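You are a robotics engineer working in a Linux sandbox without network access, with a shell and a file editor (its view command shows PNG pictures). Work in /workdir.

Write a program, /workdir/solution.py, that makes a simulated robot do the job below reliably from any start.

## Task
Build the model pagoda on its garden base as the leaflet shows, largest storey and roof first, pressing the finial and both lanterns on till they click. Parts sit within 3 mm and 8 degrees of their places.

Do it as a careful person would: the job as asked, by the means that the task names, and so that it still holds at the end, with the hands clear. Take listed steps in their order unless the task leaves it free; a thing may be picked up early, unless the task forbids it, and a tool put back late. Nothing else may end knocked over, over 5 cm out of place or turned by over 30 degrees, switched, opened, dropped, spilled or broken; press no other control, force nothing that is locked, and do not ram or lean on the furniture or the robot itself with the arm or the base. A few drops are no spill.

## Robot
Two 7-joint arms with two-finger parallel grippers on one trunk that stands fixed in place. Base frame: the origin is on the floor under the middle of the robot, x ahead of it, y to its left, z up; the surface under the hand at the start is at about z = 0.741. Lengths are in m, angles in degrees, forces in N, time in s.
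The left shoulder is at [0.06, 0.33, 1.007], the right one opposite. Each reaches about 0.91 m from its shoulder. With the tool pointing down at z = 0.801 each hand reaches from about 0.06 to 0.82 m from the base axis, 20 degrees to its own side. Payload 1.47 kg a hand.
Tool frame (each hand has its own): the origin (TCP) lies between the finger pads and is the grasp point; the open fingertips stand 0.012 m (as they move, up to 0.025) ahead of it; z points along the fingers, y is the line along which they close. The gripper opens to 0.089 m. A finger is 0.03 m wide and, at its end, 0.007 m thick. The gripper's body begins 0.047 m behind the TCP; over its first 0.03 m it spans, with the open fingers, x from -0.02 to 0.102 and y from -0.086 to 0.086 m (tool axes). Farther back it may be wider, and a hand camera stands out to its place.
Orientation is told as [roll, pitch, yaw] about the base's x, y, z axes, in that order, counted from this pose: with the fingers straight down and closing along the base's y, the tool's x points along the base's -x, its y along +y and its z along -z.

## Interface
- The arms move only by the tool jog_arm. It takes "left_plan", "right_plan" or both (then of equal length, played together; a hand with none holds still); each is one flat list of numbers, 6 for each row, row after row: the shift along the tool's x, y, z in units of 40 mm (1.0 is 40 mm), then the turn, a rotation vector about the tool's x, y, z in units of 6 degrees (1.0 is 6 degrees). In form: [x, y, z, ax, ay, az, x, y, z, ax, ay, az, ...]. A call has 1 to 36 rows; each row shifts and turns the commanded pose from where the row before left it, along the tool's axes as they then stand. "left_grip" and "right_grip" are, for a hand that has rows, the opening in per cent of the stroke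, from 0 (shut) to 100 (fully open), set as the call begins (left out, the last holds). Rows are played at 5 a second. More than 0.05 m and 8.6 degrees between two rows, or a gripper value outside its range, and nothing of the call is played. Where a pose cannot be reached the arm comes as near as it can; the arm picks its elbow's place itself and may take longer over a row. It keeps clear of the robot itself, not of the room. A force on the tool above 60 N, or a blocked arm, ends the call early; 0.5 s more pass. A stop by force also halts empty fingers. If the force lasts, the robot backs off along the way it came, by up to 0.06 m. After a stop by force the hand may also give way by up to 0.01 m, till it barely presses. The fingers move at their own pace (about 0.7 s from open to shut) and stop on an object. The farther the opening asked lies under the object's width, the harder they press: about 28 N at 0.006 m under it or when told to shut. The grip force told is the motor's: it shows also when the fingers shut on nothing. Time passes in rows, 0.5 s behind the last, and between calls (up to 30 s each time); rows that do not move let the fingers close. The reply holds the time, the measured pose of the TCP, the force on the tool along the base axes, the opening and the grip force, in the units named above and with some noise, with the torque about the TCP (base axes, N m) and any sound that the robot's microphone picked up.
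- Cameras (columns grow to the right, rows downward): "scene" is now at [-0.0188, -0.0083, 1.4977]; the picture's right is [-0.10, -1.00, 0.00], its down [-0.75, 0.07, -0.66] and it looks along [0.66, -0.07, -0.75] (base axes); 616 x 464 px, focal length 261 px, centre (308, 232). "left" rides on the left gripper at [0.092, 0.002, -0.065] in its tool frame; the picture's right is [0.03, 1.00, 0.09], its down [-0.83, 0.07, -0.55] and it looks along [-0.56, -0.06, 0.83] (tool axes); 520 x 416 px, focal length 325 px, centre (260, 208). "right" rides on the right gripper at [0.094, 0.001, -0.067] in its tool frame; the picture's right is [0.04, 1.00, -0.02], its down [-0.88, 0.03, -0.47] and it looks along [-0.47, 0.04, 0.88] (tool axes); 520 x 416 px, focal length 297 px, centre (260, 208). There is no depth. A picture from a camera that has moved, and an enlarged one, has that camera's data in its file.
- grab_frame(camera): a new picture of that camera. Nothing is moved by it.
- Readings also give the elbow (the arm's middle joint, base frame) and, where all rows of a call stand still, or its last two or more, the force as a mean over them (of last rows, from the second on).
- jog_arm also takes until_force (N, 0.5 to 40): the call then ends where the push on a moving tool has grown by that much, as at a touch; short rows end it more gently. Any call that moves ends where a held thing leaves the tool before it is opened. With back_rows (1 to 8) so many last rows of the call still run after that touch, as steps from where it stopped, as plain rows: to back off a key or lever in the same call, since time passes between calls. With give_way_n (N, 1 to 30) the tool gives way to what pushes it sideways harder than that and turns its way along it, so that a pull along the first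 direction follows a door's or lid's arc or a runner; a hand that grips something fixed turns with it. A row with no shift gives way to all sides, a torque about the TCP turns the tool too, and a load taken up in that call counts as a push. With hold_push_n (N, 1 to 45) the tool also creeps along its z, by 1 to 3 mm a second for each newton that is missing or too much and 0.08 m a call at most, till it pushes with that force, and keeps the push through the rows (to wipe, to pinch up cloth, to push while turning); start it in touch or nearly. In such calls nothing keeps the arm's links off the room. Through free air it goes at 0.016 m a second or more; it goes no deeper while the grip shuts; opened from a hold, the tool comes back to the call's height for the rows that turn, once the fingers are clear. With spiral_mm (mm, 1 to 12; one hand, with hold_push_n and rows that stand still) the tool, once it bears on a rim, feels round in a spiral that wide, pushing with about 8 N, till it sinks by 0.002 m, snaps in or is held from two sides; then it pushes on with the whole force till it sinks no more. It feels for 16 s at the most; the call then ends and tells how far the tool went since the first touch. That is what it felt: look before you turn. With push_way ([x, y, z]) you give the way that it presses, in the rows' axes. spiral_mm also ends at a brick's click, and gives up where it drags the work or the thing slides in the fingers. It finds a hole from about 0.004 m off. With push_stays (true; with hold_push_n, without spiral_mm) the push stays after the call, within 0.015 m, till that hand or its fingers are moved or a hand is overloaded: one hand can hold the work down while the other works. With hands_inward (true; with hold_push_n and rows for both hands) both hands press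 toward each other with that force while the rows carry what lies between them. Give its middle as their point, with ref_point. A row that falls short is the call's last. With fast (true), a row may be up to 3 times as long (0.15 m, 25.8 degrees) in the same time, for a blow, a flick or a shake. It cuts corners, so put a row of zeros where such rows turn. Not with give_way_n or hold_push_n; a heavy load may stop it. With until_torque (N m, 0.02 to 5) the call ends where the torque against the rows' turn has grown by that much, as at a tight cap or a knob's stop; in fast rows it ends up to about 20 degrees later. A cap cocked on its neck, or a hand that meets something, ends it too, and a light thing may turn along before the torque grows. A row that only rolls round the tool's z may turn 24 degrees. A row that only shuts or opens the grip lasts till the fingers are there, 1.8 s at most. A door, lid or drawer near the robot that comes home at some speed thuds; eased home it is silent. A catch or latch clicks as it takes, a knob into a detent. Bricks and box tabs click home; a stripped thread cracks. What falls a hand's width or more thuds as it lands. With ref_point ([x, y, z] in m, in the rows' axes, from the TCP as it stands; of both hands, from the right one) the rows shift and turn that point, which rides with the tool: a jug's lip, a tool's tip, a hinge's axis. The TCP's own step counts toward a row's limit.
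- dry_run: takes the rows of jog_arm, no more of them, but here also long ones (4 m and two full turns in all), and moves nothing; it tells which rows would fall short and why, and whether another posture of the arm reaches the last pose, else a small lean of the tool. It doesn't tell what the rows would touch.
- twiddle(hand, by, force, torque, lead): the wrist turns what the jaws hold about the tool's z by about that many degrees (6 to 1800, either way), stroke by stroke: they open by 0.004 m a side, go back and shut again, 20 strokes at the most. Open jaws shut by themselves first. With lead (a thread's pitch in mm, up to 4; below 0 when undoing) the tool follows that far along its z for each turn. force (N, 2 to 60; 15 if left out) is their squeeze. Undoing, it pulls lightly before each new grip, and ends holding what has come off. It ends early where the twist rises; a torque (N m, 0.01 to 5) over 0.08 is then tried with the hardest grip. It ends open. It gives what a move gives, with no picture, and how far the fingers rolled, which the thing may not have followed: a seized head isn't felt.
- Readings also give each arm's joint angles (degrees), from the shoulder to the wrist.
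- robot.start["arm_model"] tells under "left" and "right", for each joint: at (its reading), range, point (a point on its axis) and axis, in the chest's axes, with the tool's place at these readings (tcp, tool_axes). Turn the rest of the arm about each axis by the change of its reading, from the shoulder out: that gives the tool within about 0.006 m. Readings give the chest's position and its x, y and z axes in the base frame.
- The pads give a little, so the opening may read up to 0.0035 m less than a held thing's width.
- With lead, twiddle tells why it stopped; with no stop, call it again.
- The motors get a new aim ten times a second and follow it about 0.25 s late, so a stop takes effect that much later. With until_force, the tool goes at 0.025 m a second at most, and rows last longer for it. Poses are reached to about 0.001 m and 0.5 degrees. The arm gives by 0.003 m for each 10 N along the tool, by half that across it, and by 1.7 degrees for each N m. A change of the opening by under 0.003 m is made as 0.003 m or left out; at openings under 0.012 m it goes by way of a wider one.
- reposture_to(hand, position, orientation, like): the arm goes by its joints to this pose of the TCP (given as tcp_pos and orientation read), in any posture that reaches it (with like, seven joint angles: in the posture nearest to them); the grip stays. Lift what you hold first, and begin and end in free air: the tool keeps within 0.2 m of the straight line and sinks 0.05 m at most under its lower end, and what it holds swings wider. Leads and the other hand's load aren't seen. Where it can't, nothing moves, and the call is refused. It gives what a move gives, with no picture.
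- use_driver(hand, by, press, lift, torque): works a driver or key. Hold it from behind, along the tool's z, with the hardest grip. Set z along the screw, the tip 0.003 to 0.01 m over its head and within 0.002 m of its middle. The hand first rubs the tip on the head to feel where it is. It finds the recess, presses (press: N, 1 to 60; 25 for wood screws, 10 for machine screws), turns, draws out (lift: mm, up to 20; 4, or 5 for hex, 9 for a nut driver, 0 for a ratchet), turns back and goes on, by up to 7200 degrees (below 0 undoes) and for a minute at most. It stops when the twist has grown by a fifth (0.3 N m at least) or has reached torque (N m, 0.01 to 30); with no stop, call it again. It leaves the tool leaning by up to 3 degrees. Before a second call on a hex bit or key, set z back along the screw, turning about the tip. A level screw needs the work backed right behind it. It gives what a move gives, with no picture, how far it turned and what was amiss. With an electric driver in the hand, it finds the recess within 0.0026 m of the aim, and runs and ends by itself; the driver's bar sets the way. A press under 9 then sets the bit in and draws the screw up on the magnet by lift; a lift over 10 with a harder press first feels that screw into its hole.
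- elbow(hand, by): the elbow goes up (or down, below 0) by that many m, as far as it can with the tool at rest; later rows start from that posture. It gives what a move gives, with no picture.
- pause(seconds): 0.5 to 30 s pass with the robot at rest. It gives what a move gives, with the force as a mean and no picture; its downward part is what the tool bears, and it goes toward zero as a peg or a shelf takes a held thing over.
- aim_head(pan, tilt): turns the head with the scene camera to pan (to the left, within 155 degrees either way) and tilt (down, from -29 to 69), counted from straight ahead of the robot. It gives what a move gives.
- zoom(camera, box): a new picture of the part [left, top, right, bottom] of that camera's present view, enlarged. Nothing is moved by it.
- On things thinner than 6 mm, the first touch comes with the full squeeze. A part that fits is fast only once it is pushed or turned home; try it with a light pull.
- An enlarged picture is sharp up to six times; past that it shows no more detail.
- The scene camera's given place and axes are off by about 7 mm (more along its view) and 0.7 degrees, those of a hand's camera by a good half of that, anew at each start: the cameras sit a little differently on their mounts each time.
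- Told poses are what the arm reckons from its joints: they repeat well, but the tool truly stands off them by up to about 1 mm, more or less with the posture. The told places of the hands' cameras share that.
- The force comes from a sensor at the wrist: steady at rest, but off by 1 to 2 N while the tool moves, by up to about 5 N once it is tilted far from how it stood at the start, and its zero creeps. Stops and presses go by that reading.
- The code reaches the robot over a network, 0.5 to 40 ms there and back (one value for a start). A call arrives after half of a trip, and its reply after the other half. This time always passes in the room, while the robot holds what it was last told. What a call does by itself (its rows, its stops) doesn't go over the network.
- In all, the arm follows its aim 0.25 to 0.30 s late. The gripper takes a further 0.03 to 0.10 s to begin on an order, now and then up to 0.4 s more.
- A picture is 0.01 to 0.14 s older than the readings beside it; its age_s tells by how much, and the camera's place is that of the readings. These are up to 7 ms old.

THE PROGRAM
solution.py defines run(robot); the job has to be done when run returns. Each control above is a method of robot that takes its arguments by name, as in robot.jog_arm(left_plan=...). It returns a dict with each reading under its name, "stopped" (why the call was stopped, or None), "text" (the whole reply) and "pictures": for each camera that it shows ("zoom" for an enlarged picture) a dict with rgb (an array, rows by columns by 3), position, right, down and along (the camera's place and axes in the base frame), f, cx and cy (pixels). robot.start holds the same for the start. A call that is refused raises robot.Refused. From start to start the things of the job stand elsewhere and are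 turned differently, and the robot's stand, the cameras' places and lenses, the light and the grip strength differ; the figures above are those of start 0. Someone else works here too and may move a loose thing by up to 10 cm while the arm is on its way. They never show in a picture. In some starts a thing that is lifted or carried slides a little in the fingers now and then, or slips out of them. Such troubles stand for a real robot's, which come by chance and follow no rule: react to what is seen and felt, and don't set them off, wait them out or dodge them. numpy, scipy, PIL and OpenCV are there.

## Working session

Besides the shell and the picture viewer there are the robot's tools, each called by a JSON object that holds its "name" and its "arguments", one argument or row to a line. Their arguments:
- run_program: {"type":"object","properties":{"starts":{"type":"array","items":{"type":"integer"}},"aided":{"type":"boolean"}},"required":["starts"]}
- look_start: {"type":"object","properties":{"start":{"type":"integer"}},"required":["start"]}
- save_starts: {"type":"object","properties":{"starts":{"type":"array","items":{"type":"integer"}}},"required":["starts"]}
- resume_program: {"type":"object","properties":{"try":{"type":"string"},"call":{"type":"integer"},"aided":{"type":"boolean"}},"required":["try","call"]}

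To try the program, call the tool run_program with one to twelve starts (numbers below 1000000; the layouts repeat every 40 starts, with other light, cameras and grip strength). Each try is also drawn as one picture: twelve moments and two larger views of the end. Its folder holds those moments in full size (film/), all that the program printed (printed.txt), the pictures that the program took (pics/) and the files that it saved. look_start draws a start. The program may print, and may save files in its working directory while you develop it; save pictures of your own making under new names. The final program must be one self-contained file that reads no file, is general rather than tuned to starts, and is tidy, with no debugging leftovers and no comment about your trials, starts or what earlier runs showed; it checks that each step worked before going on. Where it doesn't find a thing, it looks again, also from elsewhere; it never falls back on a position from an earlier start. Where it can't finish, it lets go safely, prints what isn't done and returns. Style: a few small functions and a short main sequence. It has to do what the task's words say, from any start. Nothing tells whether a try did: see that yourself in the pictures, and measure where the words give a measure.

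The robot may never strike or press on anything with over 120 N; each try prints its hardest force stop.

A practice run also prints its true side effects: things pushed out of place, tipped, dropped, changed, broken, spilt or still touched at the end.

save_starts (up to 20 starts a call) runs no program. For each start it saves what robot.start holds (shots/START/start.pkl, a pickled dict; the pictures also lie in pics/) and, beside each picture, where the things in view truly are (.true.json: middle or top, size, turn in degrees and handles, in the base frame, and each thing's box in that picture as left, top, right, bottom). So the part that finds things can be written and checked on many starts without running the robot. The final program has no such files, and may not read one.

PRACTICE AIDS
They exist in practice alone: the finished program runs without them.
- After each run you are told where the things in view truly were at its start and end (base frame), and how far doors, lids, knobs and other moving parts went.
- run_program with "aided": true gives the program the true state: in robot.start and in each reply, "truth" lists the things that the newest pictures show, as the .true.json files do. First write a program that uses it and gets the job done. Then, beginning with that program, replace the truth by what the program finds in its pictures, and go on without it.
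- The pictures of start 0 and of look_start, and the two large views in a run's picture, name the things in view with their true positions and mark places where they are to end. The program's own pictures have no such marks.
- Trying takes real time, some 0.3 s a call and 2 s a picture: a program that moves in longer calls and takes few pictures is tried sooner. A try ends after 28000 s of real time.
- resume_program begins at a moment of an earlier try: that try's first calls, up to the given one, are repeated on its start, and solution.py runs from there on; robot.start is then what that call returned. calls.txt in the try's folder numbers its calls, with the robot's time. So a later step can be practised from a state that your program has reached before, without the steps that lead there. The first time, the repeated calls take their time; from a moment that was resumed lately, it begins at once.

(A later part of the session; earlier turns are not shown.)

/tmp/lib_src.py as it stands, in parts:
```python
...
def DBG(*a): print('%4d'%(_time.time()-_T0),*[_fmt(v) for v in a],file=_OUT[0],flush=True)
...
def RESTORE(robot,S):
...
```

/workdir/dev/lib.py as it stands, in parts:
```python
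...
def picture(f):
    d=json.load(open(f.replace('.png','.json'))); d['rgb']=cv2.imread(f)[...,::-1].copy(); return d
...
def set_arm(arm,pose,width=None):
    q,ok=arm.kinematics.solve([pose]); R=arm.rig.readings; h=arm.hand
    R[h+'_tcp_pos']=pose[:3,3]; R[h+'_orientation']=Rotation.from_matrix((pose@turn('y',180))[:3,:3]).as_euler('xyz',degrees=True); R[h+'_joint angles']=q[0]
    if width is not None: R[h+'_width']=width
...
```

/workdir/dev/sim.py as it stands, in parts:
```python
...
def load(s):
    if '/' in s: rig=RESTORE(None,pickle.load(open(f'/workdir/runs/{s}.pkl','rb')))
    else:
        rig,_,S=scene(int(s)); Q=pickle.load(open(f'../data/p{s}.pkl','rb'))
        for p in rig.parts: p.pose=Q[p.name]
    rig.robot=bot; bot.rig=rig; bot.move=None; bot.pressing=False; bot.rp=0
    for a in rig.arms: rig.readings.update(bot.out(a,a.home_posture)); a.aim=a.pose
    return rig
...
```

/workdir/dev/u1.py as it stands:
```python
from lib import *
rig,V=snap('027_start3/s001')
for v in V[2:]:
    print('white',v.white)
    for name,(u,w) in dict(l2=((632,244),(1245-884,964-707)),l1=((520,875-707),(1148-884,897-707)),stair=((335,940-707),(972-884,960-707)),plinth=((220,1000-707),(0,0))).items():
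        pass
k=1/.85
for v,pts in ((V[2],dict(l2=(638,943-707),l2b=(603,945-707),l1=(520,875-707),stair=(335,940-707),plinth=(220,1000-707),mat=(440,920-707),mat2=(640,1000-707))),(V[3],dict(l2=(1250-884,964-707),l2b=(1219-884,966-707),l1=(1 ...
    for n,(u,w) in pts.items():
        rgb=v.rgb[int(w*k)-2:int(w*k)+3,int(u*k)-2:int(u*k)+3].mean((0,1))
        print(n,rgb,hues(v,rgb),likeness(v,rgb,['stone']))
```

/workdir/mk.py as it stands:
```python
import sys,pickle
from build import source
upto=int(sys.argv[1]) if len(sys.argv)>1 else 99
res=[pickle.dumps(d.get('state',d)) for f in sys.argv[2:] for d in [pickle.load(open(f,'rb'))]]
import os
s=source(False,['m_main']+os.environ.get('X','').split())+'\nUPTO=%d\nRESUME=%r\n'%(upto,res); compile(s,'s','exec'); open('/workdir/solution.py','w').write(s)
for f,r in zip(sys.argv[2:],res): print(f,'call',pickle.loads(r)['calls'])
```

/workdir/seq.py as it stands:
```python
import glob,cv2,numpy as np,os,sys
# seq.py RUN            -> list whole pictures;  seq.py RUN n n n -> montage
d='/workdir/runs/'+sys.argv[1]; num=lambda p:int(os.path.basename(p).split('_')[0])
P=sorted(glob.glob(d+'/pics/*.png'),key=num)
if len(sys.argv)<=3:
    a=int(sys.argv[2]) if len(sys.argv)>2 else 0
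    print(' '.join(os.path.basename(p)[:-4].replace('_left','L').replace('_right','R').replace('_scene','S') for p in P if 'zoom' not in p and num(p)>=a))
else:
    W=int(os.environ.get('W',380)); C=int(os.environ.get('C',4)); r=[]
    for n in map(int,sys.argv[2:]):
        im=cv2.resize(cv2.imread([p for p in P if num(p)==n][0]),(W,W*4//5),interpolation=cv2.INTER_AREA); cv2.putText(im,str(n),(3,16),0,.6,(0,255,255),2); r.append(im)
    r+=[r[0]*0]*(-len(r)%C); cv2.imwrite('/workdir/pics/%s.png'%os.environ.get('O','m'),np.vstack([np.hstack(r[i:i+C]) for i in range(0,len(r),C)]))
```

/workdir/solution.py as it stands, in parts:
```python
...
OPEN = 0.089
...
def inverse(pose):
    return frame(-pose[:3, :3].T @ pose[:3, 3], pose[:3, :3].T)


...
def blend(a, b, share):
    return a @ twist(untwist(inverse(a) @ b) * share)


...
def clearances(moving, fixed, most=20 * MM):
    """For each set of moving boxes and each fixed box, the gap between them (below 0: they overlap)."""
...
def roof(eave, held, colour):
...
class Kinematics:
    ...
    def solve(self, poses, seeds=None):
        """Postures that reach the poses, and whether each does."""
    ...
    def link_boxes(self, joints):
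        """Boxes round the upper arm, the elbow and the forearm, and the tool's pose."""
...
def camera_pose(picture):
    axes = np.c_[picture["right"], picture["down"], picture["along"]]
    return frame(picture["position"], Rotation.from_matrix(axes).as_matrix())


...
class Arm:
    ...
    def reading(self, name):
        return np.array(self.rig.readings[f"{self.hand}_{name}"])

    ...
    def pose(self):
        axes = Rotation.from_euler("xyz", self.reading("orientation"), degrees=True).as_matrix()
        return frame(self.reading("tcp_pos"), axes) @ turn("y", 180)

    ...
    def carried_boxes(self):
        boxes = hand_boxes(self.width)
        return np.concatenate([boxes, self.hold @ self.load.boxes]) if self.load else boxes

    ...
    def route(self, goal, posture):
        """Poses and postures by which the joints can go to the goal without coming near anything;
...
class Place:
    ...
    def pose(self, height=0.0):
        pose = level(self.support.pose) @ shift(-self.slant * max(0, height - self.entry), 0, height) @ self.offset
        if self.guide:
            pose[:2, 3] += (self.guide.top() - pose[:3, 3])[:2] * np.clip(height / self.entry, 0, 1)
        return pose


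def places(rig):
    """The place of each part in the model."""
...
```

```bash
cd /workdir && python3 seq.py 051_start156 1302 1316 1318 1322 1324 1329 1331 1339 1346 1402 1419 1531; O=m2 python3 seq.py 051_start162 964 975 981 988 1000 1014 1020 1021 1031 1046 1167 1172; cat src/d_kinematics.py
```

```text
# ---------------------------------------------------------------- arm kinematics

def attitude(heading, tilt=0.0):
    """Tool axes with the camera's side toward the heading and the fingers leaning that way from straight down."""
    return turn("z", heading) @ turn("y", -tilt) @ turn("x", 180)


class Kinematics:
    """Forward and inverse kinematics of one arm, for many postures at a time (degrees)."""

    def __init__(self, model, chest):
        self.axes = unit(np.array(model["axis"]) @ chest[:3, :3].T)
        self.points = apply(chest, model["point"])
        self.tool = chest @ frame(model["tcp"], Rotation.from_matrix(np.array(model["tool_axes"]).T).as_matrix())
        self.points, self.axes, self.tool = (v[0] for v in self.chain(-np.array([model["at"]])))
        self.sense = np.sign(self.axes[0, 2])
        self.low = np.maximum(np.array(model["range"])[:, 0] + 6, [-110, -70, -75, 32, -100, -86, -180])
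        self.high = np.minimum(np.array(model["range"])[:, 1] - 6, [110, 110, 75, 168, 100, 125, 180])

    def chain(self, joints):
        """Places and axes of the joints, and the tool's pose."""
        pose, points, axes = np.tile(np.eye(4), (len(joints), 1, 1)), [], []
        for axis, point, angles in zip(self.axes, self.points, np.radians(joints).T):
            points.append(pose[:, :3, :3] @ point + pose[:, :3, 3])
            axes.append(pose[:, :3, :3] @ axis)
            step = np.tile(np.eye(4), (len(joints), 1, 1))
            step[:, :3, :3] = Rotation.from_rotvec(angles[:, None] * axis).as_matrix()
            step[:, :3, 3] = point - step[:, :3, :3] @ point
            pose = pose @ step
        return np.stack(points, 1), np.stack(axes, 1), pose @ self.tool

    def easy_posture(self, poses):
        """A posture with the elbow up and the wrist untwisted that roughly suits each pose."""
        reach = poses[:, :3, 3] - 0.25 * poses[:, :3, 2] - self.points[0]
        outward = np.degrees(np.arctan2(reach[:, 1], reach[:, 0]))
        heading = np.degrees(np.arctan2(poses[:, 0, 1], -poses[:, 1, 1]))
        lean = np.degrees(np.arctan2((poses[:, :2, 2] * unit(reach[:, :2])).sum(1), -poses[:, 2, 2]))
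        joints = np.tile([0.0, 25, 0, 90, 0, 65, 0], (len(poses), 1))
        joints[:, 0], joints[:, 6] = self.sense * outward, self.sense * wrap(outward - heading)
        joints[:, 5] -= lean
        return joints

    def solve(self, poses, seeds=None):
        """Postures that reach the poses, and whether each does."""
        poses = np.array(poses)
        wished = self.easy_posture(poses) if seeds is None else np.array(np.broadcast_to(seeds, (len(poses), 7)))
        joints, stiffness = np.clip(wished, self.low, self.high), np.array([0.5, 0, 1, 0, 0.6, 0, 0])
        for pull in [3e-3] * 10 + [3e-4] * 6 + [0] * 8:
            points, axes, tool = self.chain(joints)
            turns = Rotation.from_matrix(poses[:, :3, :3] @ tool[:, :3, :3].transpose(0, 2, 1)).as_rotvec()
            miss = np.c_[poses[:, :3, 3] - tool[:, :3, 3], 0.3 * turns]
            jacobian = np.concatenate([np.cross(axes, tool[:, None, :3, 3] - points), 0.3 * axes], 2)
            excess = (joints - np.clip(joints, self.low + 14, self.high - 14)) * np.eye(7)[6]
            springs = pull * (stiffness + 1 / 3 + 30 * (excess != 0)) + 2e-5
            normal = jacobian @ jacobian.transpose(0, 2, 1) + springs[..., None] * np.eye(7)
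            drive = jacobian @ miss[..., None] + pull * np.radians(stiffness * (wished - joints) - 30 * excess)[..., None]
            step = np.degrees(np.linalg.solve(normal, drive)[..., 0])
            joints = np.clip(joints + step / np.maximum(1, np.abs(step).max(1, keepdims=True) / 25),
                             self.low, self.high)
        return joints, np.linalg.norm(miss, axis=1) < 0.5 * MM

    def link_boxes(self, joints):
        """Boxes round the upper arm, the elbow and the forearm, and the tool's pose."""
        points, axes, tool = self.chain(joints)
        axes, boxes = axes * np.sign(self.axes.sum(1))[:, None], []
        for at, along, hinge, size in ((2, 2, 3, box(65, 80, (-330, 0))), (3, 4, 3, box((-130, 65), 105, 70)),
                                       (5, 4, 5, box(50, 70, (-342, 45)))):
            pose = np.tile(np.eye(4), (len(tool), 1, 1))
            pose[:, :3] = np.stack([np.cross(axes[:, hinge], axes[:, along]), axes[:, hinge], axes[:, along],
                                    points[:, at]], 2)
            boxes.append(pose @ size)
        return np.stack(boxes, 1), tool

    def room(self, joints):
        """How far each joint is from its limits; the elbow's last degrees hardly add to the reach."""
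        return np.minimum(joints - self.low - (0, 0, 0, 9, 0, 0, 0), self.high - joints)

    def strain(self, joints):
        """How awkward postures are: near a joint's limit, or with the wrist twisted."""
        return 0.6 * np.exp(-self.room(joints) / 8).sum(1) + (joints[:, 4] / 130) ** 2 + (joints[:, 6] / 230) ** 2


def fingertips(width):
    """How far the fingertips stand ahead of the TCP at this opening."""
    return np.sqrt(0.055 ** 2 - (width / 2 - 0.009) ** 2) - 0.03004


@functools.cache
def hand_boxes(width):
    """The fingers, gripper, camera and wrist in the tool frame."""
    y, tip = width / 2 / MM, fingertips(width) / MM
    finger = [(15.5, y, y + 7.2, tip - 41, tip), (8.5, y + 7, y + 13.5, tip - 41, tip - 6),
              (15, y + 1, y + 19, tip - 54, tip - 39), (12, y + 13, y + 34, -48, tip - 48),
              (13, y + 28, min(88, y + 50), -75, tip - 57)]
    body = [box(24, 54, (-75, -45)), box(33, 55, (-115, -72)), box(46, 52, (-295, -112)),
            box((-62, -30), 24, (-124, -79)), box((72, 115), 19, (-104, -61)), box((30, 80), 9, (-132, -86))]
    return np.array([box(x, (side * a, side * b), (c, d)) for x, a, b, c, d in finger for side in (-1, 1)] + body)
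```

View /workdir/pics/m.png

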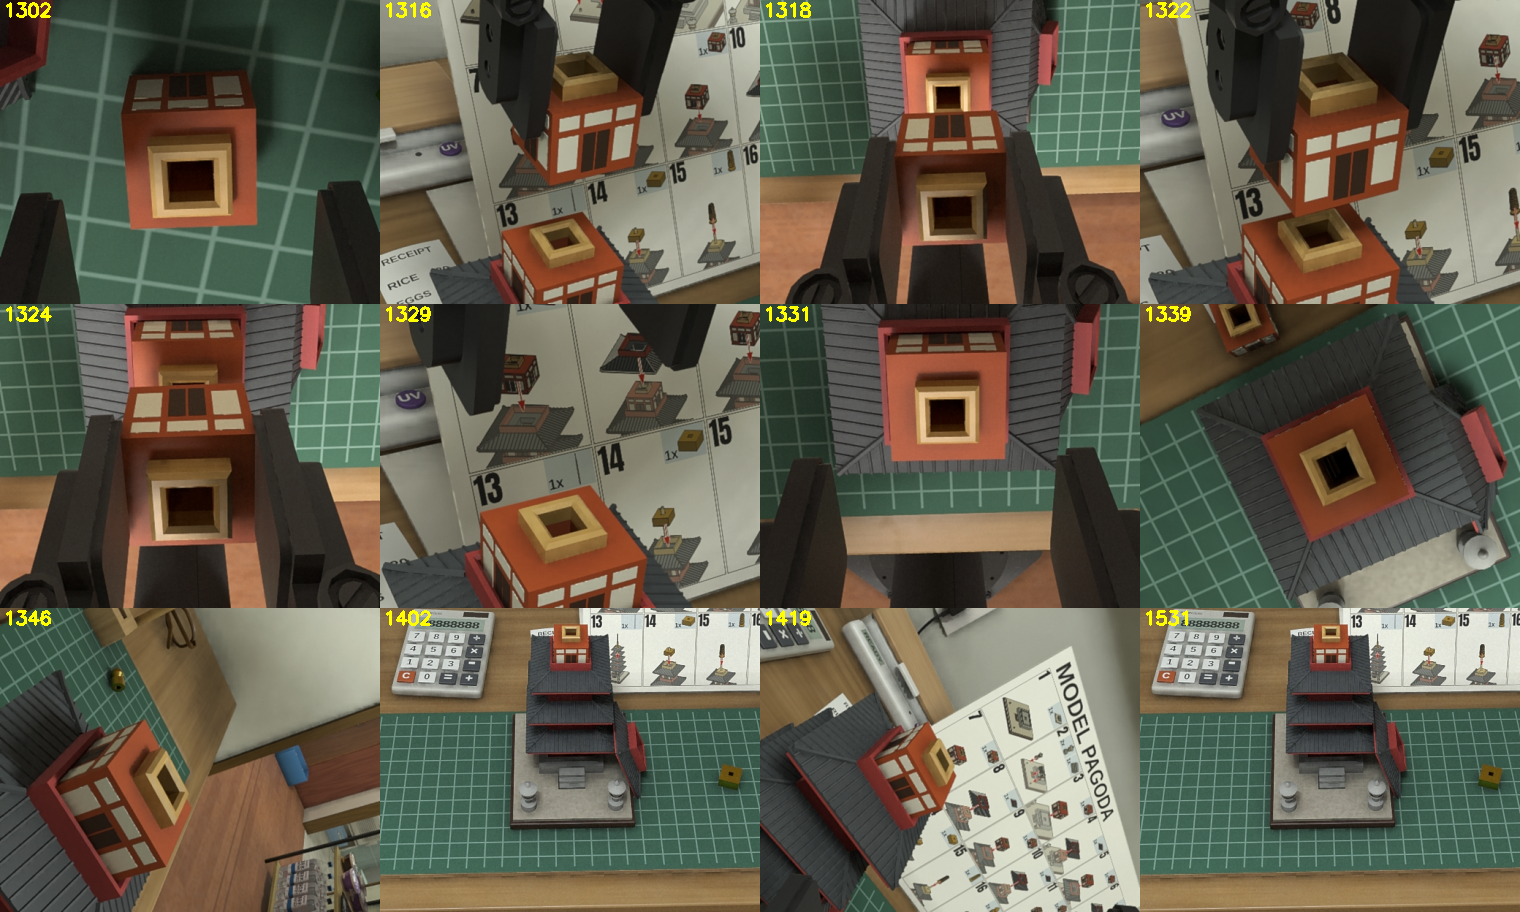

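View /workdir/pics/m2.png

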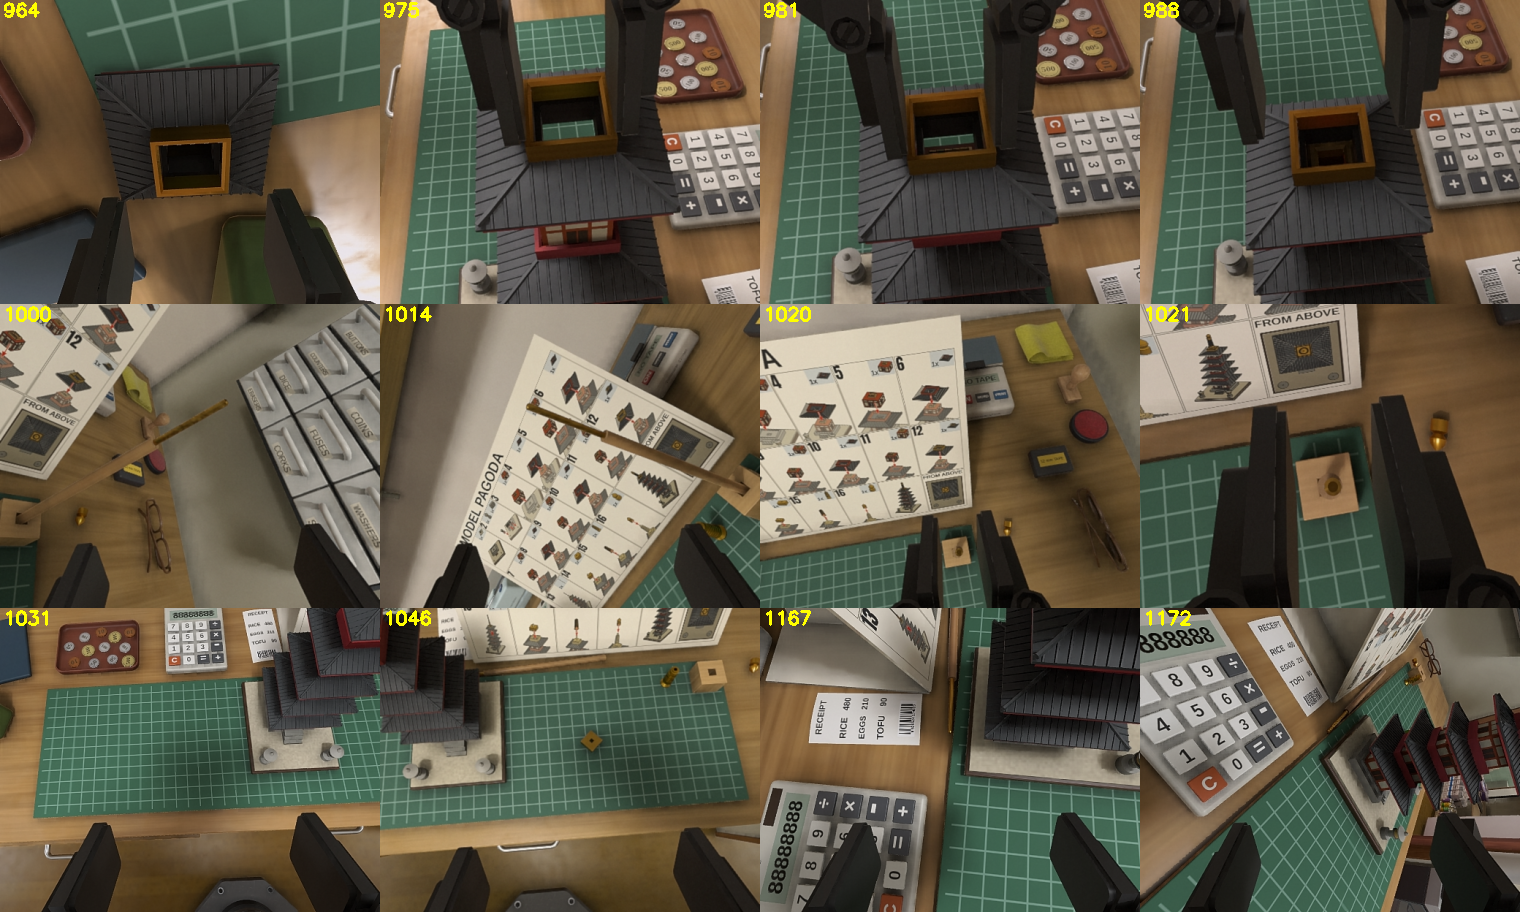

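```bash
cd /workdir && python3 seq.py 051_start156 1266 1272 1279 1281 1285 1294 1301 1317;  O=m2 python3 seq.py 051_start158 975 984 1336 1344; O=m3 python3 seq.py 051_start161 817 834 853 886; python3 -c "
import cv2,numpy as np
cv2.imwrite('pics/m.png',np.vstack([cv2.imread('pics/%s.png'%n) for n in ('m','m2','m3')]))"; sed -n '1215,1262p' runs/051_start156/calls.txt | awk '{printf "%s %s %s; ",$1,$2,substr($4,1,4)}'
```

```text
1215 1801.7 grab; 1216 1801.7 zoom; 1217 1805.9 jog_; 1218 1807.1 jog_; 1219 1808.4 jog_; 1220 1808.4 grab; 1221 1808.4 zoom; 1222 1808.4 grab; 1223 1808.5 zoom; 1224 1811.8 repo; 1225 1815.0 repo; 1226 1816.0 paus; 1227 1816.0 grab; 1228 1816.0 zoom; 1229 1818.2 repo; 1230 1819.2 repo; 1231 1820.1 repo; 1232 1821.0 repo; 1233 1822.0 repo; 1234 1822.9 repo; 1235 1823.9 paus; 1236 1823.9 grab; 1237 1823.9 zoom; 1238 1828.5 jog_; 1239 1830.3 repo; 1240 1832.0 repo; 1241 1833.8 repo; 1242 1834.8 paus; 1243 1834.8 grab; 1244 1834.9 zoom; 1245 1839.5 jog_; 1246 1840.6 jog_; 1247 1843.1 jog_; 1248 1846.3 jog_; 1249 1849.1 jog_; 1250 1851.8 repo; 1251 1853.2 repo; 1252 1854.3 repo; 1253 1855.4 repo; 1254 1856.4 repo; 1255 1857.5 repo; 1256 1858.5 paus; 1257 1858.5 grab; 1258 1858.5 zoom; 1259 1858.6 grab; 1260 1858.6 zoom; 1261 1860.5 jog_; 1262 1862.0 jog_; 
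```

View /workdir/pics/m.png

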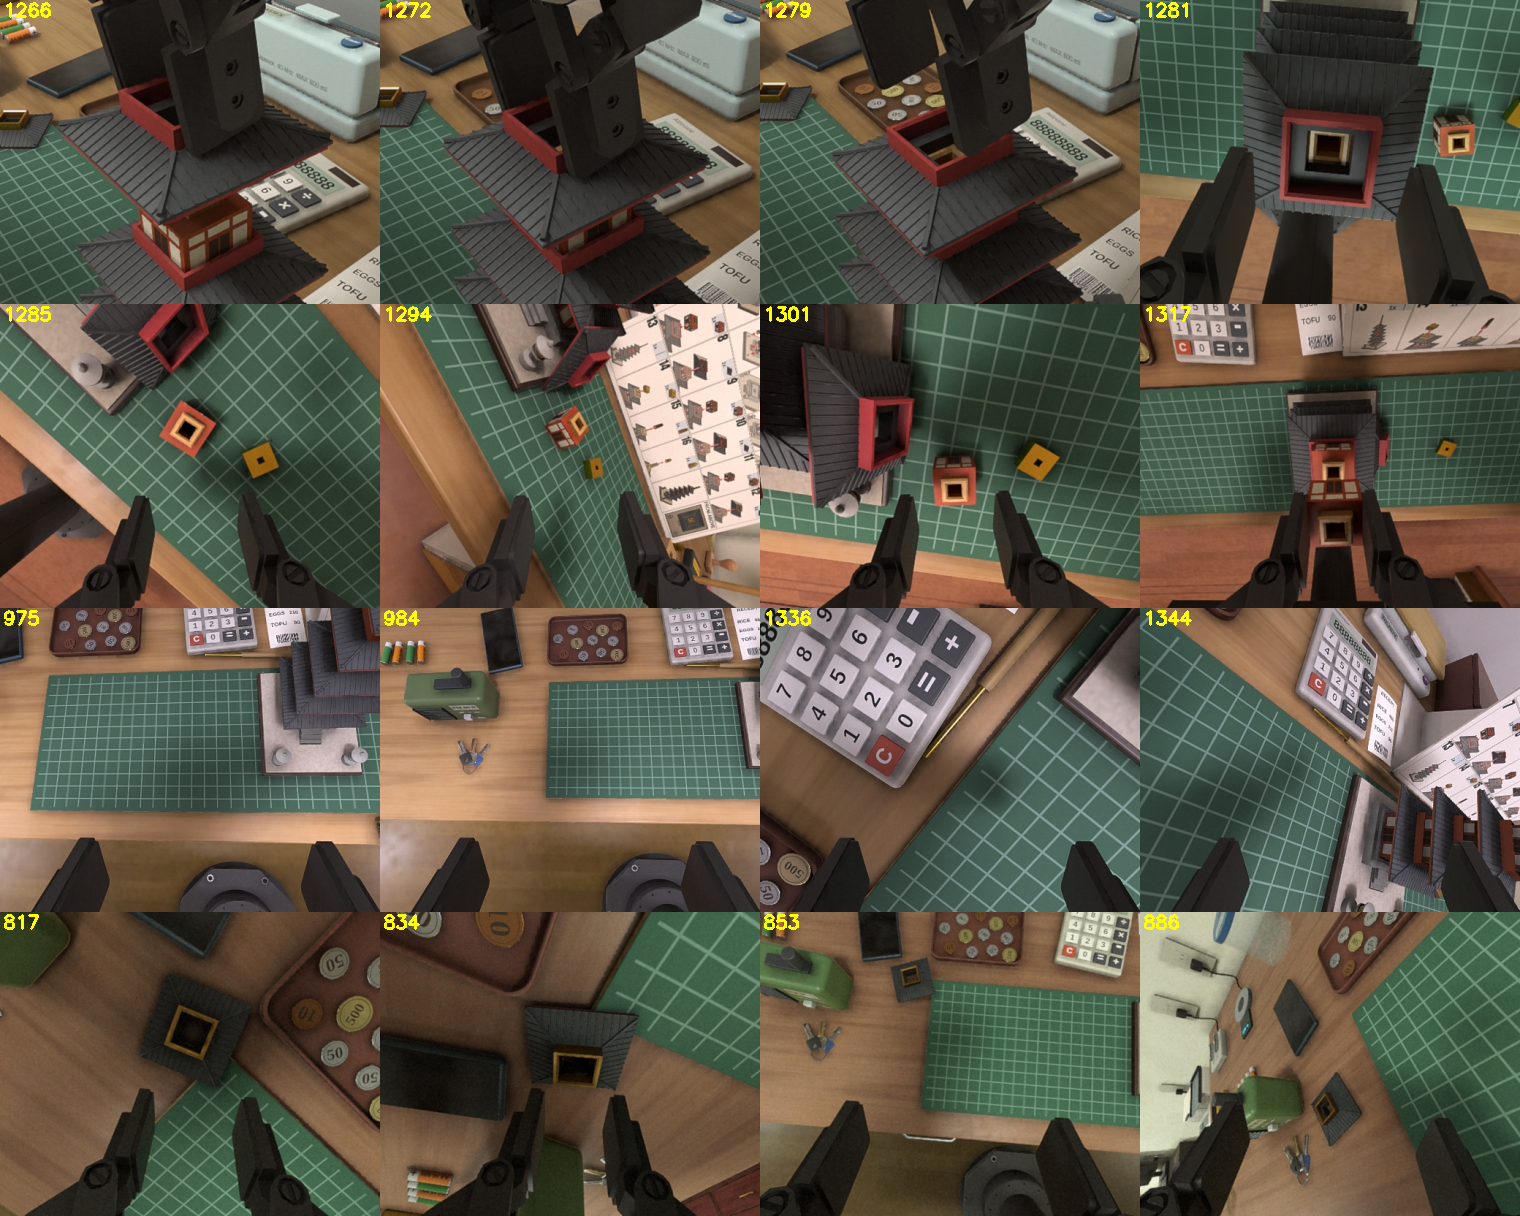

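```bash
cd /workdir && python3 mk.py 0 && cat dev/lib.py dev/sim.py && cat runs/051_start156/pics/1285_right.json && sed -n '/^def furnish/,/^def [a-z]*(/p' src/f_setup.py && grep -n -A14 -E '^def (leaflet|desk|mat|pillar)' src/b_shapes.py | cut -c1-170 | head -90
```

```text
import sys,json,pickle,glob,time
sys.path.insert(0,'/workdir')
from mont import mont
from build import source
open('/tmp/lib_src.py','w').write(source())
exec(compile(source(),'/tmp/lib_src.py','exec'))
np.set_printoptions(precision=3,suppress=True,linewidth=170)
def picture(f):
    d=json.load(open(f.replace('.png','.json'))); d['rgb']=cv2.imread(f)[...,::-1].copy(); return d
def pview(f,corr=np.eye(4),white=150.):
    p=picture(f); return View(p['rgb'],camera_pose(p)@corr,p['f'],np.array([p['cx'],p['cy']])-.5,np.ones(3)*white,np.zeros((0,4,3)))
def draw(view,things,k=1,others=(),col=(0,255,255),count=1200,img=None):
    img=cv2.resize(view.rgb,None,fx=k,fy=k,interpolation=cv2.INTER_CUBIC if k>=1 else cv2.INTER_AREA) if img is None else img
    for t in things:
        if t.pose is None: continue
        p,_=outline(view,t,covers_of(view,t,others),count)
        for u,v in (view.project(apply(t.pose,p))+.5)*k-.5: img[int(round(v)),int(round(u))]=col
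    return img
class Fake:
    class Refused(Exception): pass
    def __init__(s,n): s.start=pickle.load(open(f'/workdir/shots/{n%40}/start.pkl','rb'))
def set_arm(arm,pose,width=None):
    q,ok=arm.kinematics.solve([pose]); R=arm.rig.readings; h=arm.hand
    R[h+'_tcp_pos']=pose[:3,3]; R[h+'_orientation']=Rotation.from_matrix((pose@turn('y',180))[:3,:3]).as_euler('xyz',degrees=True); R[h+'_joint angles']=q[0]
    if width is not None: R[h+'_width']=width
def snap(f):
    f=glob.glob('/workdir/runs/'+f+'*.pkl')[0]; D=pickle.load(open(f,'rb')); return RESTORE(None,D['state']),[UNPACK(v) for v in D['views']]
def six(T): return untwist(T)*np.repeat([1000,57.3],3)
# kinematic rehearsal: perfect sight, no physics.  python3 sim.py LAYOUT|RUN/state00 ...
import warnings; warnings.simplefilter("ignore")
import lib,os
from t7 import *
G=lib.__dict__
class Bot:
    class Refused(Exception): pass
    n=0
    def out(s,arm,q,width=None):
        T=arm.kinematics.chain([q])[2][0]; h=arm.hand; s.n+=1
        r={h+'_tcp_pos':T[:3,3],h+'_orientation':Rotation.from_matrix((T@turn('y',180))[:3,:3]).as_euler('xyz',degrees=True),h+'_joint angles':np.array(q),'stopped':None,'t':0}
        if width is not None: r[h+'_width']=width
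        return r
    def reposture_to(s,hand,position,orientation,like): s.rp+=1; return s.out(s.rig.arms[HANDS.index(hand)],like)
    def jog_arm(s,**a):
        arm=[x for x in s.rig.arms if x.hand+'_plan' in a][0]; T=arm.aim; q=arm.reading('joint angles')
        rows=np.reshape(a[arm.hand+'_plan'],(-1,6))*np.repeat([.04,np.radians(6)],3)
        for r in rows: T=T@twist(r)
        Q,ok=arm.kinematics.solve([T],q)
        if not ok[0]: print('   ROW FALLS SHORT',arm.hand,Q[0].round())
        w=a.get(arm.hand+'_grip'); w=None if w is None else w/100*OPEN
        for m in (s.move,s.move and s.move.onward):
            if w is not None and m and m.arm is arm and abs(w-max(0,m.width-.007))<1e-5: w=m.width
        r=s.out(arm,Q[0],w)
        if s.pressing and len(rows)==1: r['heard']='snap'
        return r
    def aim_head(s,**a): return dict(t=0)
    pause=aim_head
bot=Bot()
class V:
    def __init__(s,p): s.pose=p
Camera.whole=lambda c: V([a.pose@a.mount for a in c.rig.arms if a.camera is c][0] if c.name!='scene' else np.eye(4))
Camera.close_up=lambda c,w,*a:w
for n in ('settle','track','certainty','watch'): G[n]=lambda *a,**k:0.5
G['guess']=lambda rig,part,*a,**k:(0.5,part.pose)
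for n in ('check_neighbours','check_model'): G[n]=lambda *a:None
_co,_pr,_va=carry_out,press,vantage
f=lambda T:'h%.0f t%.0f'%(bearing(np.cross(UP,T[:3,1])),np.degrees(np.arctan2(T[2,0],-T[2,2])))
def co(rig,m):
    bot.move=m; a,b=m.part.pose@m.tool,m.place.pose()@m.tool; mat=m.place.support is rig.mat
    if m.cost>float(os.environ.get('C',3.5)) or mat: print('  %s %s c%.1f w%.0f %s>%s %s'%(m.part.name,m.arm.hand[0],m.cost,m.width*1e3,f(a),f(b),'(mat)'*mat))
    _co(rig,m)
def pr(rig,part):
    bot.pressing=True; bot.move=None
    try: _pr(rig,part)
    finally: bot.pressing=False
G['carry_out'],G['press']=co,pr
_D=DBG
def D(*a):
    if 'TROUBLE' in str(a[0]) or a[0] in('boxed in','nudge','  hand over','  tight route') or os.environ.get('V'): print('  ',*[lib._fmt(v) for v in a])
G['DBG']=D
def load(s):
    if '/' in s: rig=RESTORE(None,pickle.load(open(f'/workdir/runs/{s}.pkl','rb')))
    else:
        rig,_,S=scene(int(s)); Q=pickle.load(open(f'../data/p{s}.pkl','rb'))
        for p in rig.parts: p.pose=Q[p.name]
    rig.robot=bot; bot.rig=rig; bot.move=None; bot.pressing=False; bot.rp=0
    for a in rig.arms: rig.readings.update(bot.out(a,a.home_posture)); a.aim=a.pose
    return rig
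if __name__=='__main__':
  for s in sys.argv[1:]:
    rig=load(s); print('layout',s); t=time.time()
    if not rig.built: clear_site(rig)
    for part,place in places(rig).items():
        if part in rig.built: continue
        try:
            if not any(w in part.name for w in os.environ.get('P','').split(',')):
                for a in rig.arms: rig.readings.update(bot.out(a,a.home_posture)); a.aim=a.pose
                part.pose=place.pose(); rig.built.append(part); continue
            G['mount'](rig,part,0)
        except Trouble as e:
            print('  FAILED',part.name,e); part.pose=place.pose(); rig.built.append(part)
            for a in rig.arms: a.load=None; rig.readings.update(bot.out(a,a.home_posture)); a.aim=a.pose
    print('  repostures',bot.rp,'time %.0f'%(time.time()-t),flush=True)
{"position": [0.625, -0.1223, 0.9391], "right": [0.7342, -0.6787, -0.0161], "down": [-0.6658, -0.7244, 0.1789], "along": [-0.1331, -0.1206, -0.9837], "f": 287.5, "cx": 260.0, "cy": 208.0, "age_s": 0.025}def furnish(rig, pose, scale):
    """Notes the garden base, what stands round it, and its parts, whose places are not known yet."""
    rig.desk = Thing("desk", surroundings(), 1.0, pose)
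    rig.base = Thing("garden base", garden_base(), scale, pose)
    rig.mat = Thing("mat", cutting_mat(), scale, pose @ shift(MAT_MIDDLE * scale * MM))
    rig.holder = Thing("holder", holder(), scale, pose @ shift(36.3 * scale * MM, -388.3 * scale * MM))
    rig.parts = [Thing(name, shape, scale) for name, shape in kit().items()]
    rig.leaflet = Thing("leaflet", leaflet(), 1.0, pose @ shift(0.103, -0.23, -0.003))
    rig.things = [rig.desk, rig.mat, rig.holder, rig.base, *rig.parts, rig.leaflet]


def find_leaflet(rig):
    """Notes just where the leaflet stands; in the view's hues alone its print does not show."""
    view, sheet = rig.head.whole(), rig.leaflet
    view.rgb = np.uint8(view.rgb / (view.rgb.max(2, keepdims=True) + 1.0) * min(view.white.max(), 255))
    sheet.pose = match(sheet, [view], [sheet.pose], ball(0.1, 2 * MM) * (0.16, 1, 1), 2 * MM, rig.things)[1]
    fit([(sheet, sheet.pose, (3, 3, 0.01, 0.01, 0.01, 0.5))], [view], rig.things)
    DBG('leaflet', inverse(rig.base.pose) @ sheet.pose)


def get_ready(rig):
    """Raises both hands, finds the garden base and trues the cameras on it."""
    for camera in (rig.head, *(arm.camera for arm in rig.arms)):
        camera.correction = np.eye(4)
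    for arm in rig.arms:
        arm.slide(shift(z=max(0, arm.home[2, 3] - arm.pose[2, 3])) @ arm.pose, 30 * MM)
    for arm in rig.arms:
        arm.reposture(arm.home, arm.home_posture)
    base, *looks = find_base(rig)
    furnish(rig, base.pose, 1.0)
    for arm in rig.arms:
        looks += views_of_base(arm, base)
        arm.retire()
    scale = calibrate(base, looks)
    furnish(rig, base.pose, scale)
    find_leaflet(rig)
90:def pillar():
91-    profile = [(0, 0), (3.6, 0), (4.8, 1.5), (4.8, SHAFT), (2.4, SHAFT), (2.4, 262.4), (1.1, 263.9), (0, 263.9)]
92-    return Shape([lathe(profile, ["wood"] * 4 + ["gold"] * 3, 20)], tiers((4.8, SHAFT), (2.4, 263.9)), "gold", ROUND,
93-                 ((4.8, 0, 225, 262),), rests=leaning(0, 90))
94-
95-
96-def holder():
97-    return Shape([lathe([(19, 0), (19, 28), (5.6, 28), (5.6, 0)], "wood")], [box(20, 22, (0, 28))], "wood", 90)
98-
99-
100-def garden_base():
101-    rounding = [(67.3 + 1.9 * np.cos(a), 8.3 + 1.9 * np.sin(a)) for a in np.radians([0, 30, 60, 90])]
102-    ground = lathe([(69.2, 1.5), *rounding, (65.25, 10.2), (65.25, 13.44), (0, 13.44)], ["any"] * 6 + ["gravel"],
103-                   at=(-21.1, 0), stretch=12.45)
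104-    plinth = lathe([(36.46, 13.44), (36.46, 24.96), (29.76, 24.96), (29.76, 28.85), (26.5, 28.85), (25.45, 27.85),
--
118:def leaflet():
119-    sheet = patch(apply(LEAFLET_LEAN, [(0, -210, 0), (0, -210, 297), (0, 210, 297), (0, 210, 0)]), "gravel")
120-    return Shape([sheet], [turn("y", 29.5) @ box((1.5, 150), 213, (-20, 305))], "gravel")
121-
122-
123-def surroundings():
124-    """The desk and room for its other things, counted from the garden base."""
125-    boxes = [box((-200, 460), 900, (-700, -7)), box((-460, -200), 900, (-700, -35)),
126-             box((100, 190), (-60, 900), (-7, 22)), box((190, 460), 900, (-7, 150)), box((390, 460), 900, (0, 900)),
127-             box((-45, 90), (475, 900), (-7, 80)), box((-30, 80), (500, 900), (-7, 115)),
128-             box((-140, 190), (-900, -550), (-7, 40)),
129-             box((-460, 460), (-900, -780), (-700, 900)), box((-200, 460), (-900, -630), (220, 900))]
130-    return Shape([patch([(-200, -900, -7), (460, -900, -7), (460, 900, -7), (-200, 900, -7)], "any")], boxes)
131-
132-
```

{"name": "run_program", "arguments": {
  "starts": [156,158,161,162],
  "aided": true
}}

```text
start 156: the program ran to its end; ended at 190 s after 127 calls; force stops 0; side effects: none; picture: runs/052_start156/film.png
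truly, at the start (base frame, m): pagoda storey middle [0.607, -0.364, 0.773], turned -18.0 degrees; pagoda roof middle [0.688, 0.259, 0.764], turned 93.0 degrees; pagoda storey middle [0.564, -0.212, 0.77], turned -45.0 degrees; pagoda roof middle [0.558, 0.322, 0.764], turned 5.0 degrees; pagoda storey middle [0.556, -0.118, 0.77], turned 167.0 degrees; pagoda roof middle [0.694, 0.136, 0.764], turned -97.0 degrees; pagoda storey middle [0.564, -0.285, 0.77], turned -64.0 degrees; pagoda roof middle [0.567, 0.179, 0.764], turned 158.0 degrees; pagoda storey middle [0.618, -0.125, 0.77], turned -75.0 degrees; pagoda roof middle [0.695, 0.419, 0.764], turned -127.0 degrees; heart pillar middle [0.716, -0.417, 0.888], turned -59.0 degrees; spire block middle [0.646, -0.186, 0.76], turned 73.0 degrees; ringed spire middle [0.767, -0.405, 0.773], turned -1.0 degrees; stone stair middle [0.702, -0.104, 0.761], turned 14.0 degrees; spire finial middle [0.681, -0.358, 0.76], turned 29.0 degrees; stone lantern middle [0.741, -0.212, 0.763], turned 85.0 degrees
truly, at the end (base frame, m): pagoda storey middle [0.607, -0.364, 0.773], turned -18.0 degrees; pagoda roof middle [0.688, 0.259, 0.764], turned 93.0 degrees; pagoda roof middle [0.558, 0.322, 0.764], turned 5.0 degrees; pagoda roof middle [0.694, 0.136, 0.764], turned -97.0 degrees; pagoda roof middle [0.567, 0.179, 0.764], turned 158.0 degrees; pagoda roof middle [0.695, 0.419, 0.764], turned -127.0 degrees; bunch of keys middle [0.55, 0.528, 0.749], turned -14.0 degrees

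start 158: the program ran to its end; ended at 191 s after 126 calls; force stops 0; side effects: none; picture: runs/052_start158/film.png
truly, at the start (base frame, m): pagoda storey middle [0.499, -0.217, 0.766], turned 30.0 degrees; pagoda roof middle [0.489, 0.313, 0.757], turned 94.0 degrees; pagoda storey middle [0.498, -0.121, 0.762], turned 90.0 degrees; pagoda roof middle [0.487, 0.19, 0.757], turned -84.0 degrees; pagoda storey middle [0.569, -0.363, 0.762], turned -150.0 degrees; pagoda roof middle [0.606, 0.243, 0.757], turned -165.0 degrees; pagoda storey middle [0.487, -0.286, 0.762], turned 1.0 degrees; pagoda roof middle [0.611, 0.142, 0.757], turned 114.0 degrees; pagoda storey middle [0.566, -0.136, 0.762], turned -29.0 degrees; pagoda roof middle [0.63, 0.406, 0.757], turned -48.0 degrees; heart pillar middle [0.664, -0.376, 0.877], turned -34.0 degrees; spire block middle [0.59, -0.177, 0.752], turned -29.0 degrees; ringed spire middle [0.429, -0.1, 0.746], turned -83.0 degrees; stone stair middle [0.64, -0.105, 0.753], turned 51.0 degrees; spire finial middle [0.628, -0.398, 0.753], turned -118.0 degrees; stone lantern middle [0.637, -0.205, 0.765], turned -34.0 degrees
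truly, at the end (base frame, m): pagoda roof middle [0.489, 0.313, 0.757], turned 94.0 degrees; pagoda roof middle [0.487, 0.19, 0.757], turned -84.0 degrees; pagoda roof middle [0.606, 0.243, 0.757], turned -165.0 degrees; pagoda roof middle [0.611, 0.142, 0.757], turned 114.0 degrees; pagoda roof middle [0.63, 0.406, 0.757], turned -48.0 degrees; ringed spire middle [0.429, -0.1, 0.746], turned -83.0 degrees; wind-up radio crank middle [0.596, 0.554, 0.838], turned to -0.0 degrees (shut 0.0, open 360.0); bunch of keys middle [0.493, 0.559, 0.742], turned -3.0 degrees; wind-up radio mode switch middle [0.56, 0.562, 0.77], slid to 0.0 (shut 0.0, open 0.016); wind-up radio middle [0.593, 0.587, 0.782], turned -85.0 degrees
truly, parts that move: wind-up radio crank turns from 0 (shut) to 360 (open) degrees: -0 at the start, -0 to -0 on the way, -0 at the end; wind-up radio mode switch slides from 0 (shut) to 16 (open) mm: 0 at the start, 0 to 0 on the way, 0 at the end

start 161: the program ran to its end; ended at 196 s after 129 calls; force stops 0; side effects: none; picture: runs/052_start161/film.png
truly, at the start (base frame, m): pagoda storey middle [0.537, -0.189, 0.76], turned -14.0 degrees; pagoda roof middle [0.605, 0.286, 0.751], turned -174.0 degrees; pagoda storey middle [0.51, -0.099, 0.757], turned 17.0 degrees; pagoda roof middle [0.488, 0.304, 0.751], turned -179.0 degrees; pagoda storey middle [0.534, -0.346, 0.757], turned 62.0 degrees; pagoda roof middle [0.615, 0.159, 0.751], turned 89.0 degrees; pagoda storey middle [0.546, -0.257, 0.757], turned -166.0 degrees; pagoda roof middle [0.463, 0.193, 0.751], turned 41.0 degrees; pagoda storey middle [0.581, -0.087, 0.757], turned 9.0 degrees; pagoda roof middle [0.647, 0.469, 0.748], turned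 26.0 degrees; heart pillar middle [0.686, -0.352, 0.87], turned 159.0 degrees; spire block middle [0.612, -0.172, 0.747], turned 149.0 degrees; ringed spire middle [0.659, -0.275, 0.76], turned 29.0 degrees; stone stair middle [0.683, -0.121, 0.748], turned -169.0 degrees; spire finial middle [0.688, -0.415, 0.74], turned -112.0 degrees; stone lantern middle [0.662, -0.21, 0.76], turned -36.0 degrees
truly, at the end (base frame, m): pagoda storey middle [0.537, -0.189, 0.76], turned -14.0 degrees; pagoda roof middle [0.605, 0.286, 0.751], turned -174.0 degrees; pagoda roof middle [0.488, 0.304, 0.751], turned -179.0 degrees; pagoda storey middle [0.534, -0.346, 0.757], turned 62.0 degrees; pagoda roof middle [0.615, 0.159, 0.751], turned 89.0 degrees; pagoda roof middle [0.463, 0.193, 0.751], turned 41.0 degrees; pagoda roof middle [0.647, 0.469, 0.748], turned 26.0 degrees; wind-up radio crank middle [0.603, 0.611, 0.833], turned to -0.0 degrees (shut 0.0, open 360.0)
truly, parts that move: wind-up radio crank turns from 0 (shut) to 360 (open) degrees: -0 at the start, -0 to -0 on the way, -0 at the end

start 162: the program ran to its end; ended at 192 s after 132 calls; force stops 0; side effects: none; picture: runs/052_start162/film.png
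truly, at the start (base frame, m): pagoda storey middle [0.591, -0.101, 0.769], turned -170.0 degrees; pagoda roof middle [0.661, 0.378, 0.759], turned 97.0 degrees; pagoda storey middle [0.6, -0.268, 0.765], turned -175.0 degrees; pagoda roof middle [0.526, 0.426, 0.759], turned 146.0 degrees; pagoda storey middle [0.601, -0.016, 0.765], turned 8.0 degrees; pagoda roof middle [0.685, 0.245, 0.759], turned -86.0 degrees; pagoda storey middle [0.619, -0.191, 0.765], turned -75.0 degrees; pagoda roof middle [0.552, 0.282, 0.759], turned 11.0 degrees; pagoda storey middle [0.678, -0.029, 0.765], turned 161.0 degrees; pagoda roof middle [0.683, 0.533, 0.759], turned 86.0 degrees; heart pillar middle [0.766, -0.291, 0.884], turned -29.0 degrees; spire block middle [0.656, -0.108, 0.755], turned -131.0 degrees; ringed spire middle [0.763, -0.23, 0.769], turned -52.0 degrees; stone stair middle [0.675, -0.167, 0.756], turned -26.0 degrees; stone lantern middle [0.76, -0.111, 0.759], turned 158.0 degrees; green craft board middle [0.645, 0.097, 0.76], turned -84.0 degrees
truly, at the end (base frame, m): pagoda roof middle [0.661, 0.378, 0.759], turned 97.0 degrees; pagoda storey middle [0.6, -0.268, 0.765], turned -175.0 degrees; pagoda roof middle [0.526, 0.426, 0.759], turned 146.0 degrees; pagoda roof middle [0.685, 0.245, 0.759], turned -86.0 degrees; pagoda roof middle [0.552, 0.282, 0.759], turned 11.0 degrees; pagoda roof middle [0.683, 0.533, 0.759], turned 86.0 degrees
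truly, parts that move: washers drawer slides from 0 (shut) to 95 (open) mm: 0 at the start, 0 to 0 on the way, 0 at the end
```

```bash
cd /workdir && cp bak/final_15.py solution.py && cat > dev/late.py <<'E'
# rig of a late moment of a final-build run: setup state from run 052, first n parts put in their places
import warnings; warnings.simplefilter("ignore")
from lib import *
def late(start,n,setup='052'):
    rig=RESTORE(None,pickle.load(open(f'/workdir/runs/{setup}_start{start}/state00.pkl','rb')))
    for p,pl in list(places(rig).items())[:n]: p.pose=pl.pose(); rig.built.append(p)
    for a in rig.arms: set_arm(a,a.home); a.aim=a.pose
    return rig
def picfile(run,n): return glob.glob(f'/workdir/runs/{run}/pics/{n:03d}_*.png')[0]
def toolpose(rig,run,n):
    f=picfile(run,n); arm=rig.arms['right' in f]; return arm,camera_pose(picture(f))@inverse(arm.mount)
class Replay:
    class Refused(Exception): pass
    def __init__(s,run): s.run=run
    def grab_frame(s,camera,**k): p=picture(picfile(s.run,s.n)); s.n+=1; return dict(pictures={camera:p,'zoom':p})
    zoom=grab_frame
def at_picture(rig,run,n,width=OPEN):
    rig.robot=Replay(run); rig.robot.n=n; rig.moved=-9
    if 'scene' in picfile(run,n): return rig.head
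    arm,T=toolpose(rig,run,n); set_arm(arm,T,width); arm.aim=arm.pose; return arm.camera
E
cat > /tmp/a.py <<'E'
from late import *
rig=late(156,11); run='051_start156'
at_picture(rig,run,1278,0.045); at_picture(rig,run,1280,0.052); L,R=rig.arms
goal=toolpose(rig,run,1285)[1]; roof=rig.parts[10]
for arm,g in ((L,L.home),(R,goal)):
    q0=arm.reading('joint angles'); q1=arm.kinematics.solve([g])[0][0]; print(arm.hand,q0.round(),q1.round()); DBG(arm.pose,g)
    print('route',[n[1].round() for n in arm.route(g,q1)])
    Q=np.linspace(q0,q1,21); links,tools=arm.kinematics.link_boxes(Q)
    print('joint',(clearances(np.concatenate([links,tools[:,None]@arm.carried_boxes()],1),roof.pose@roof.boxes,0.1).min(1)*1000).round())
    tools=np.array([blend(arm.pose,g,k/20) for k in range(21)])
    print('line ',(clearances(tools[:,None]@arm.carried_boxes(),roof.pose@roof.boxes,0.1).min(1)*1000).round())
    set_arm(arm,g)
E
cd dev && PYTHONPATH=. python3 /tmp/a.py; cd ..; W=500 C=3 python3 seq.py 051_start156 1278 1280 1285; ls runs/051_start156/film; grep -n "mount" src/f_setup.py
```

```text
00_0s.png
01_66s.png
02_117s.png
03_308s.png
04_473s.png
05_824s.png
06_992s.png
07_1299s.png
08_1600s.png
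09_2051s.png
10_2145s.png
11_2194s.pngTraceback (most recent call last):
  File "/tmp/a.py", line 1, in <module>
    from late import *
  File "/workdir/dev/late.py", line 3, in <module>
    from lib import *
  File "/workdir/dev/lib.py", line 6, in <module>
    exec(compile(source(),'/tmp/lib_src.py','exec'))
    ~~~~^^^^^^^^^^^^^^^^^^^^^^^^^^^^^^^^^^^^^^^^^^^^
  File "/tmp/lib_src.py", line 14, in <module>
    import cv2
ModuleNotFoundError: No module named 'cv2'
```

View /workdir/pics/m.png

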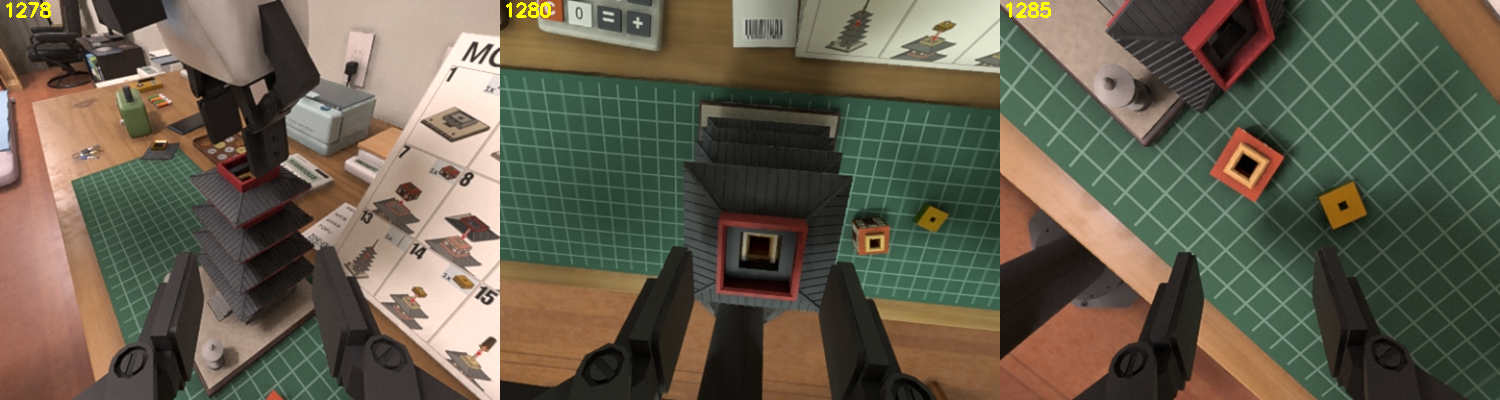

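```bash
cd /workdir/dev && cp /tmp/a.py u1.py && python3 u1.py
```

```text
left [31. 43. -2. 55. -4. 74. 33.] [-13. -32.  -0. 123.  -0.  89. -13.]
   0 <676.4 0.8 983.2 y2.6 t170.2> <360.1 399.9 1107.0 y0.0 t180.0>
route [array([-13., -32.,  -0., 123.,  -0.,  89., -13.])]
joint [ 13.  29.  45.  59.  73.  93. 100. 100. 100. 100. 100. 100. 100. 100. 100. 100. 100. 100. 100. 100. 100.]
line  [ 13.  20.  29.  37.  49.  58.  71.  80.  95. 100. 100. 100. 100. 100. 100. 100. 100. 100. 100. 100. 100.]
right [  4.  36.  -8. 116. -67. -71.  28.] [  9.  16.   6. 124.  23.  26. -54.]
   0 <606.2 -124.5 973.4 y58.9 t100.2> <587.1 -168.5 846.0 y50.0 t160.1>
route [array([  9.,  16.,   6., 124.,  23.,  26., -54.])]
joint [ 72.  61.  63.  69.  76.  82.  84.  89.  96. 100. 100. 100. 100. 100. 100.  98.  93.  85.  75.  63.  49.]
line  [72. 74. 75. 75. 74. 74. 76. 78. 80. 82. 84. 87. 89. 97. 96. 86. 75. 65. 54. 51. 49.]
```

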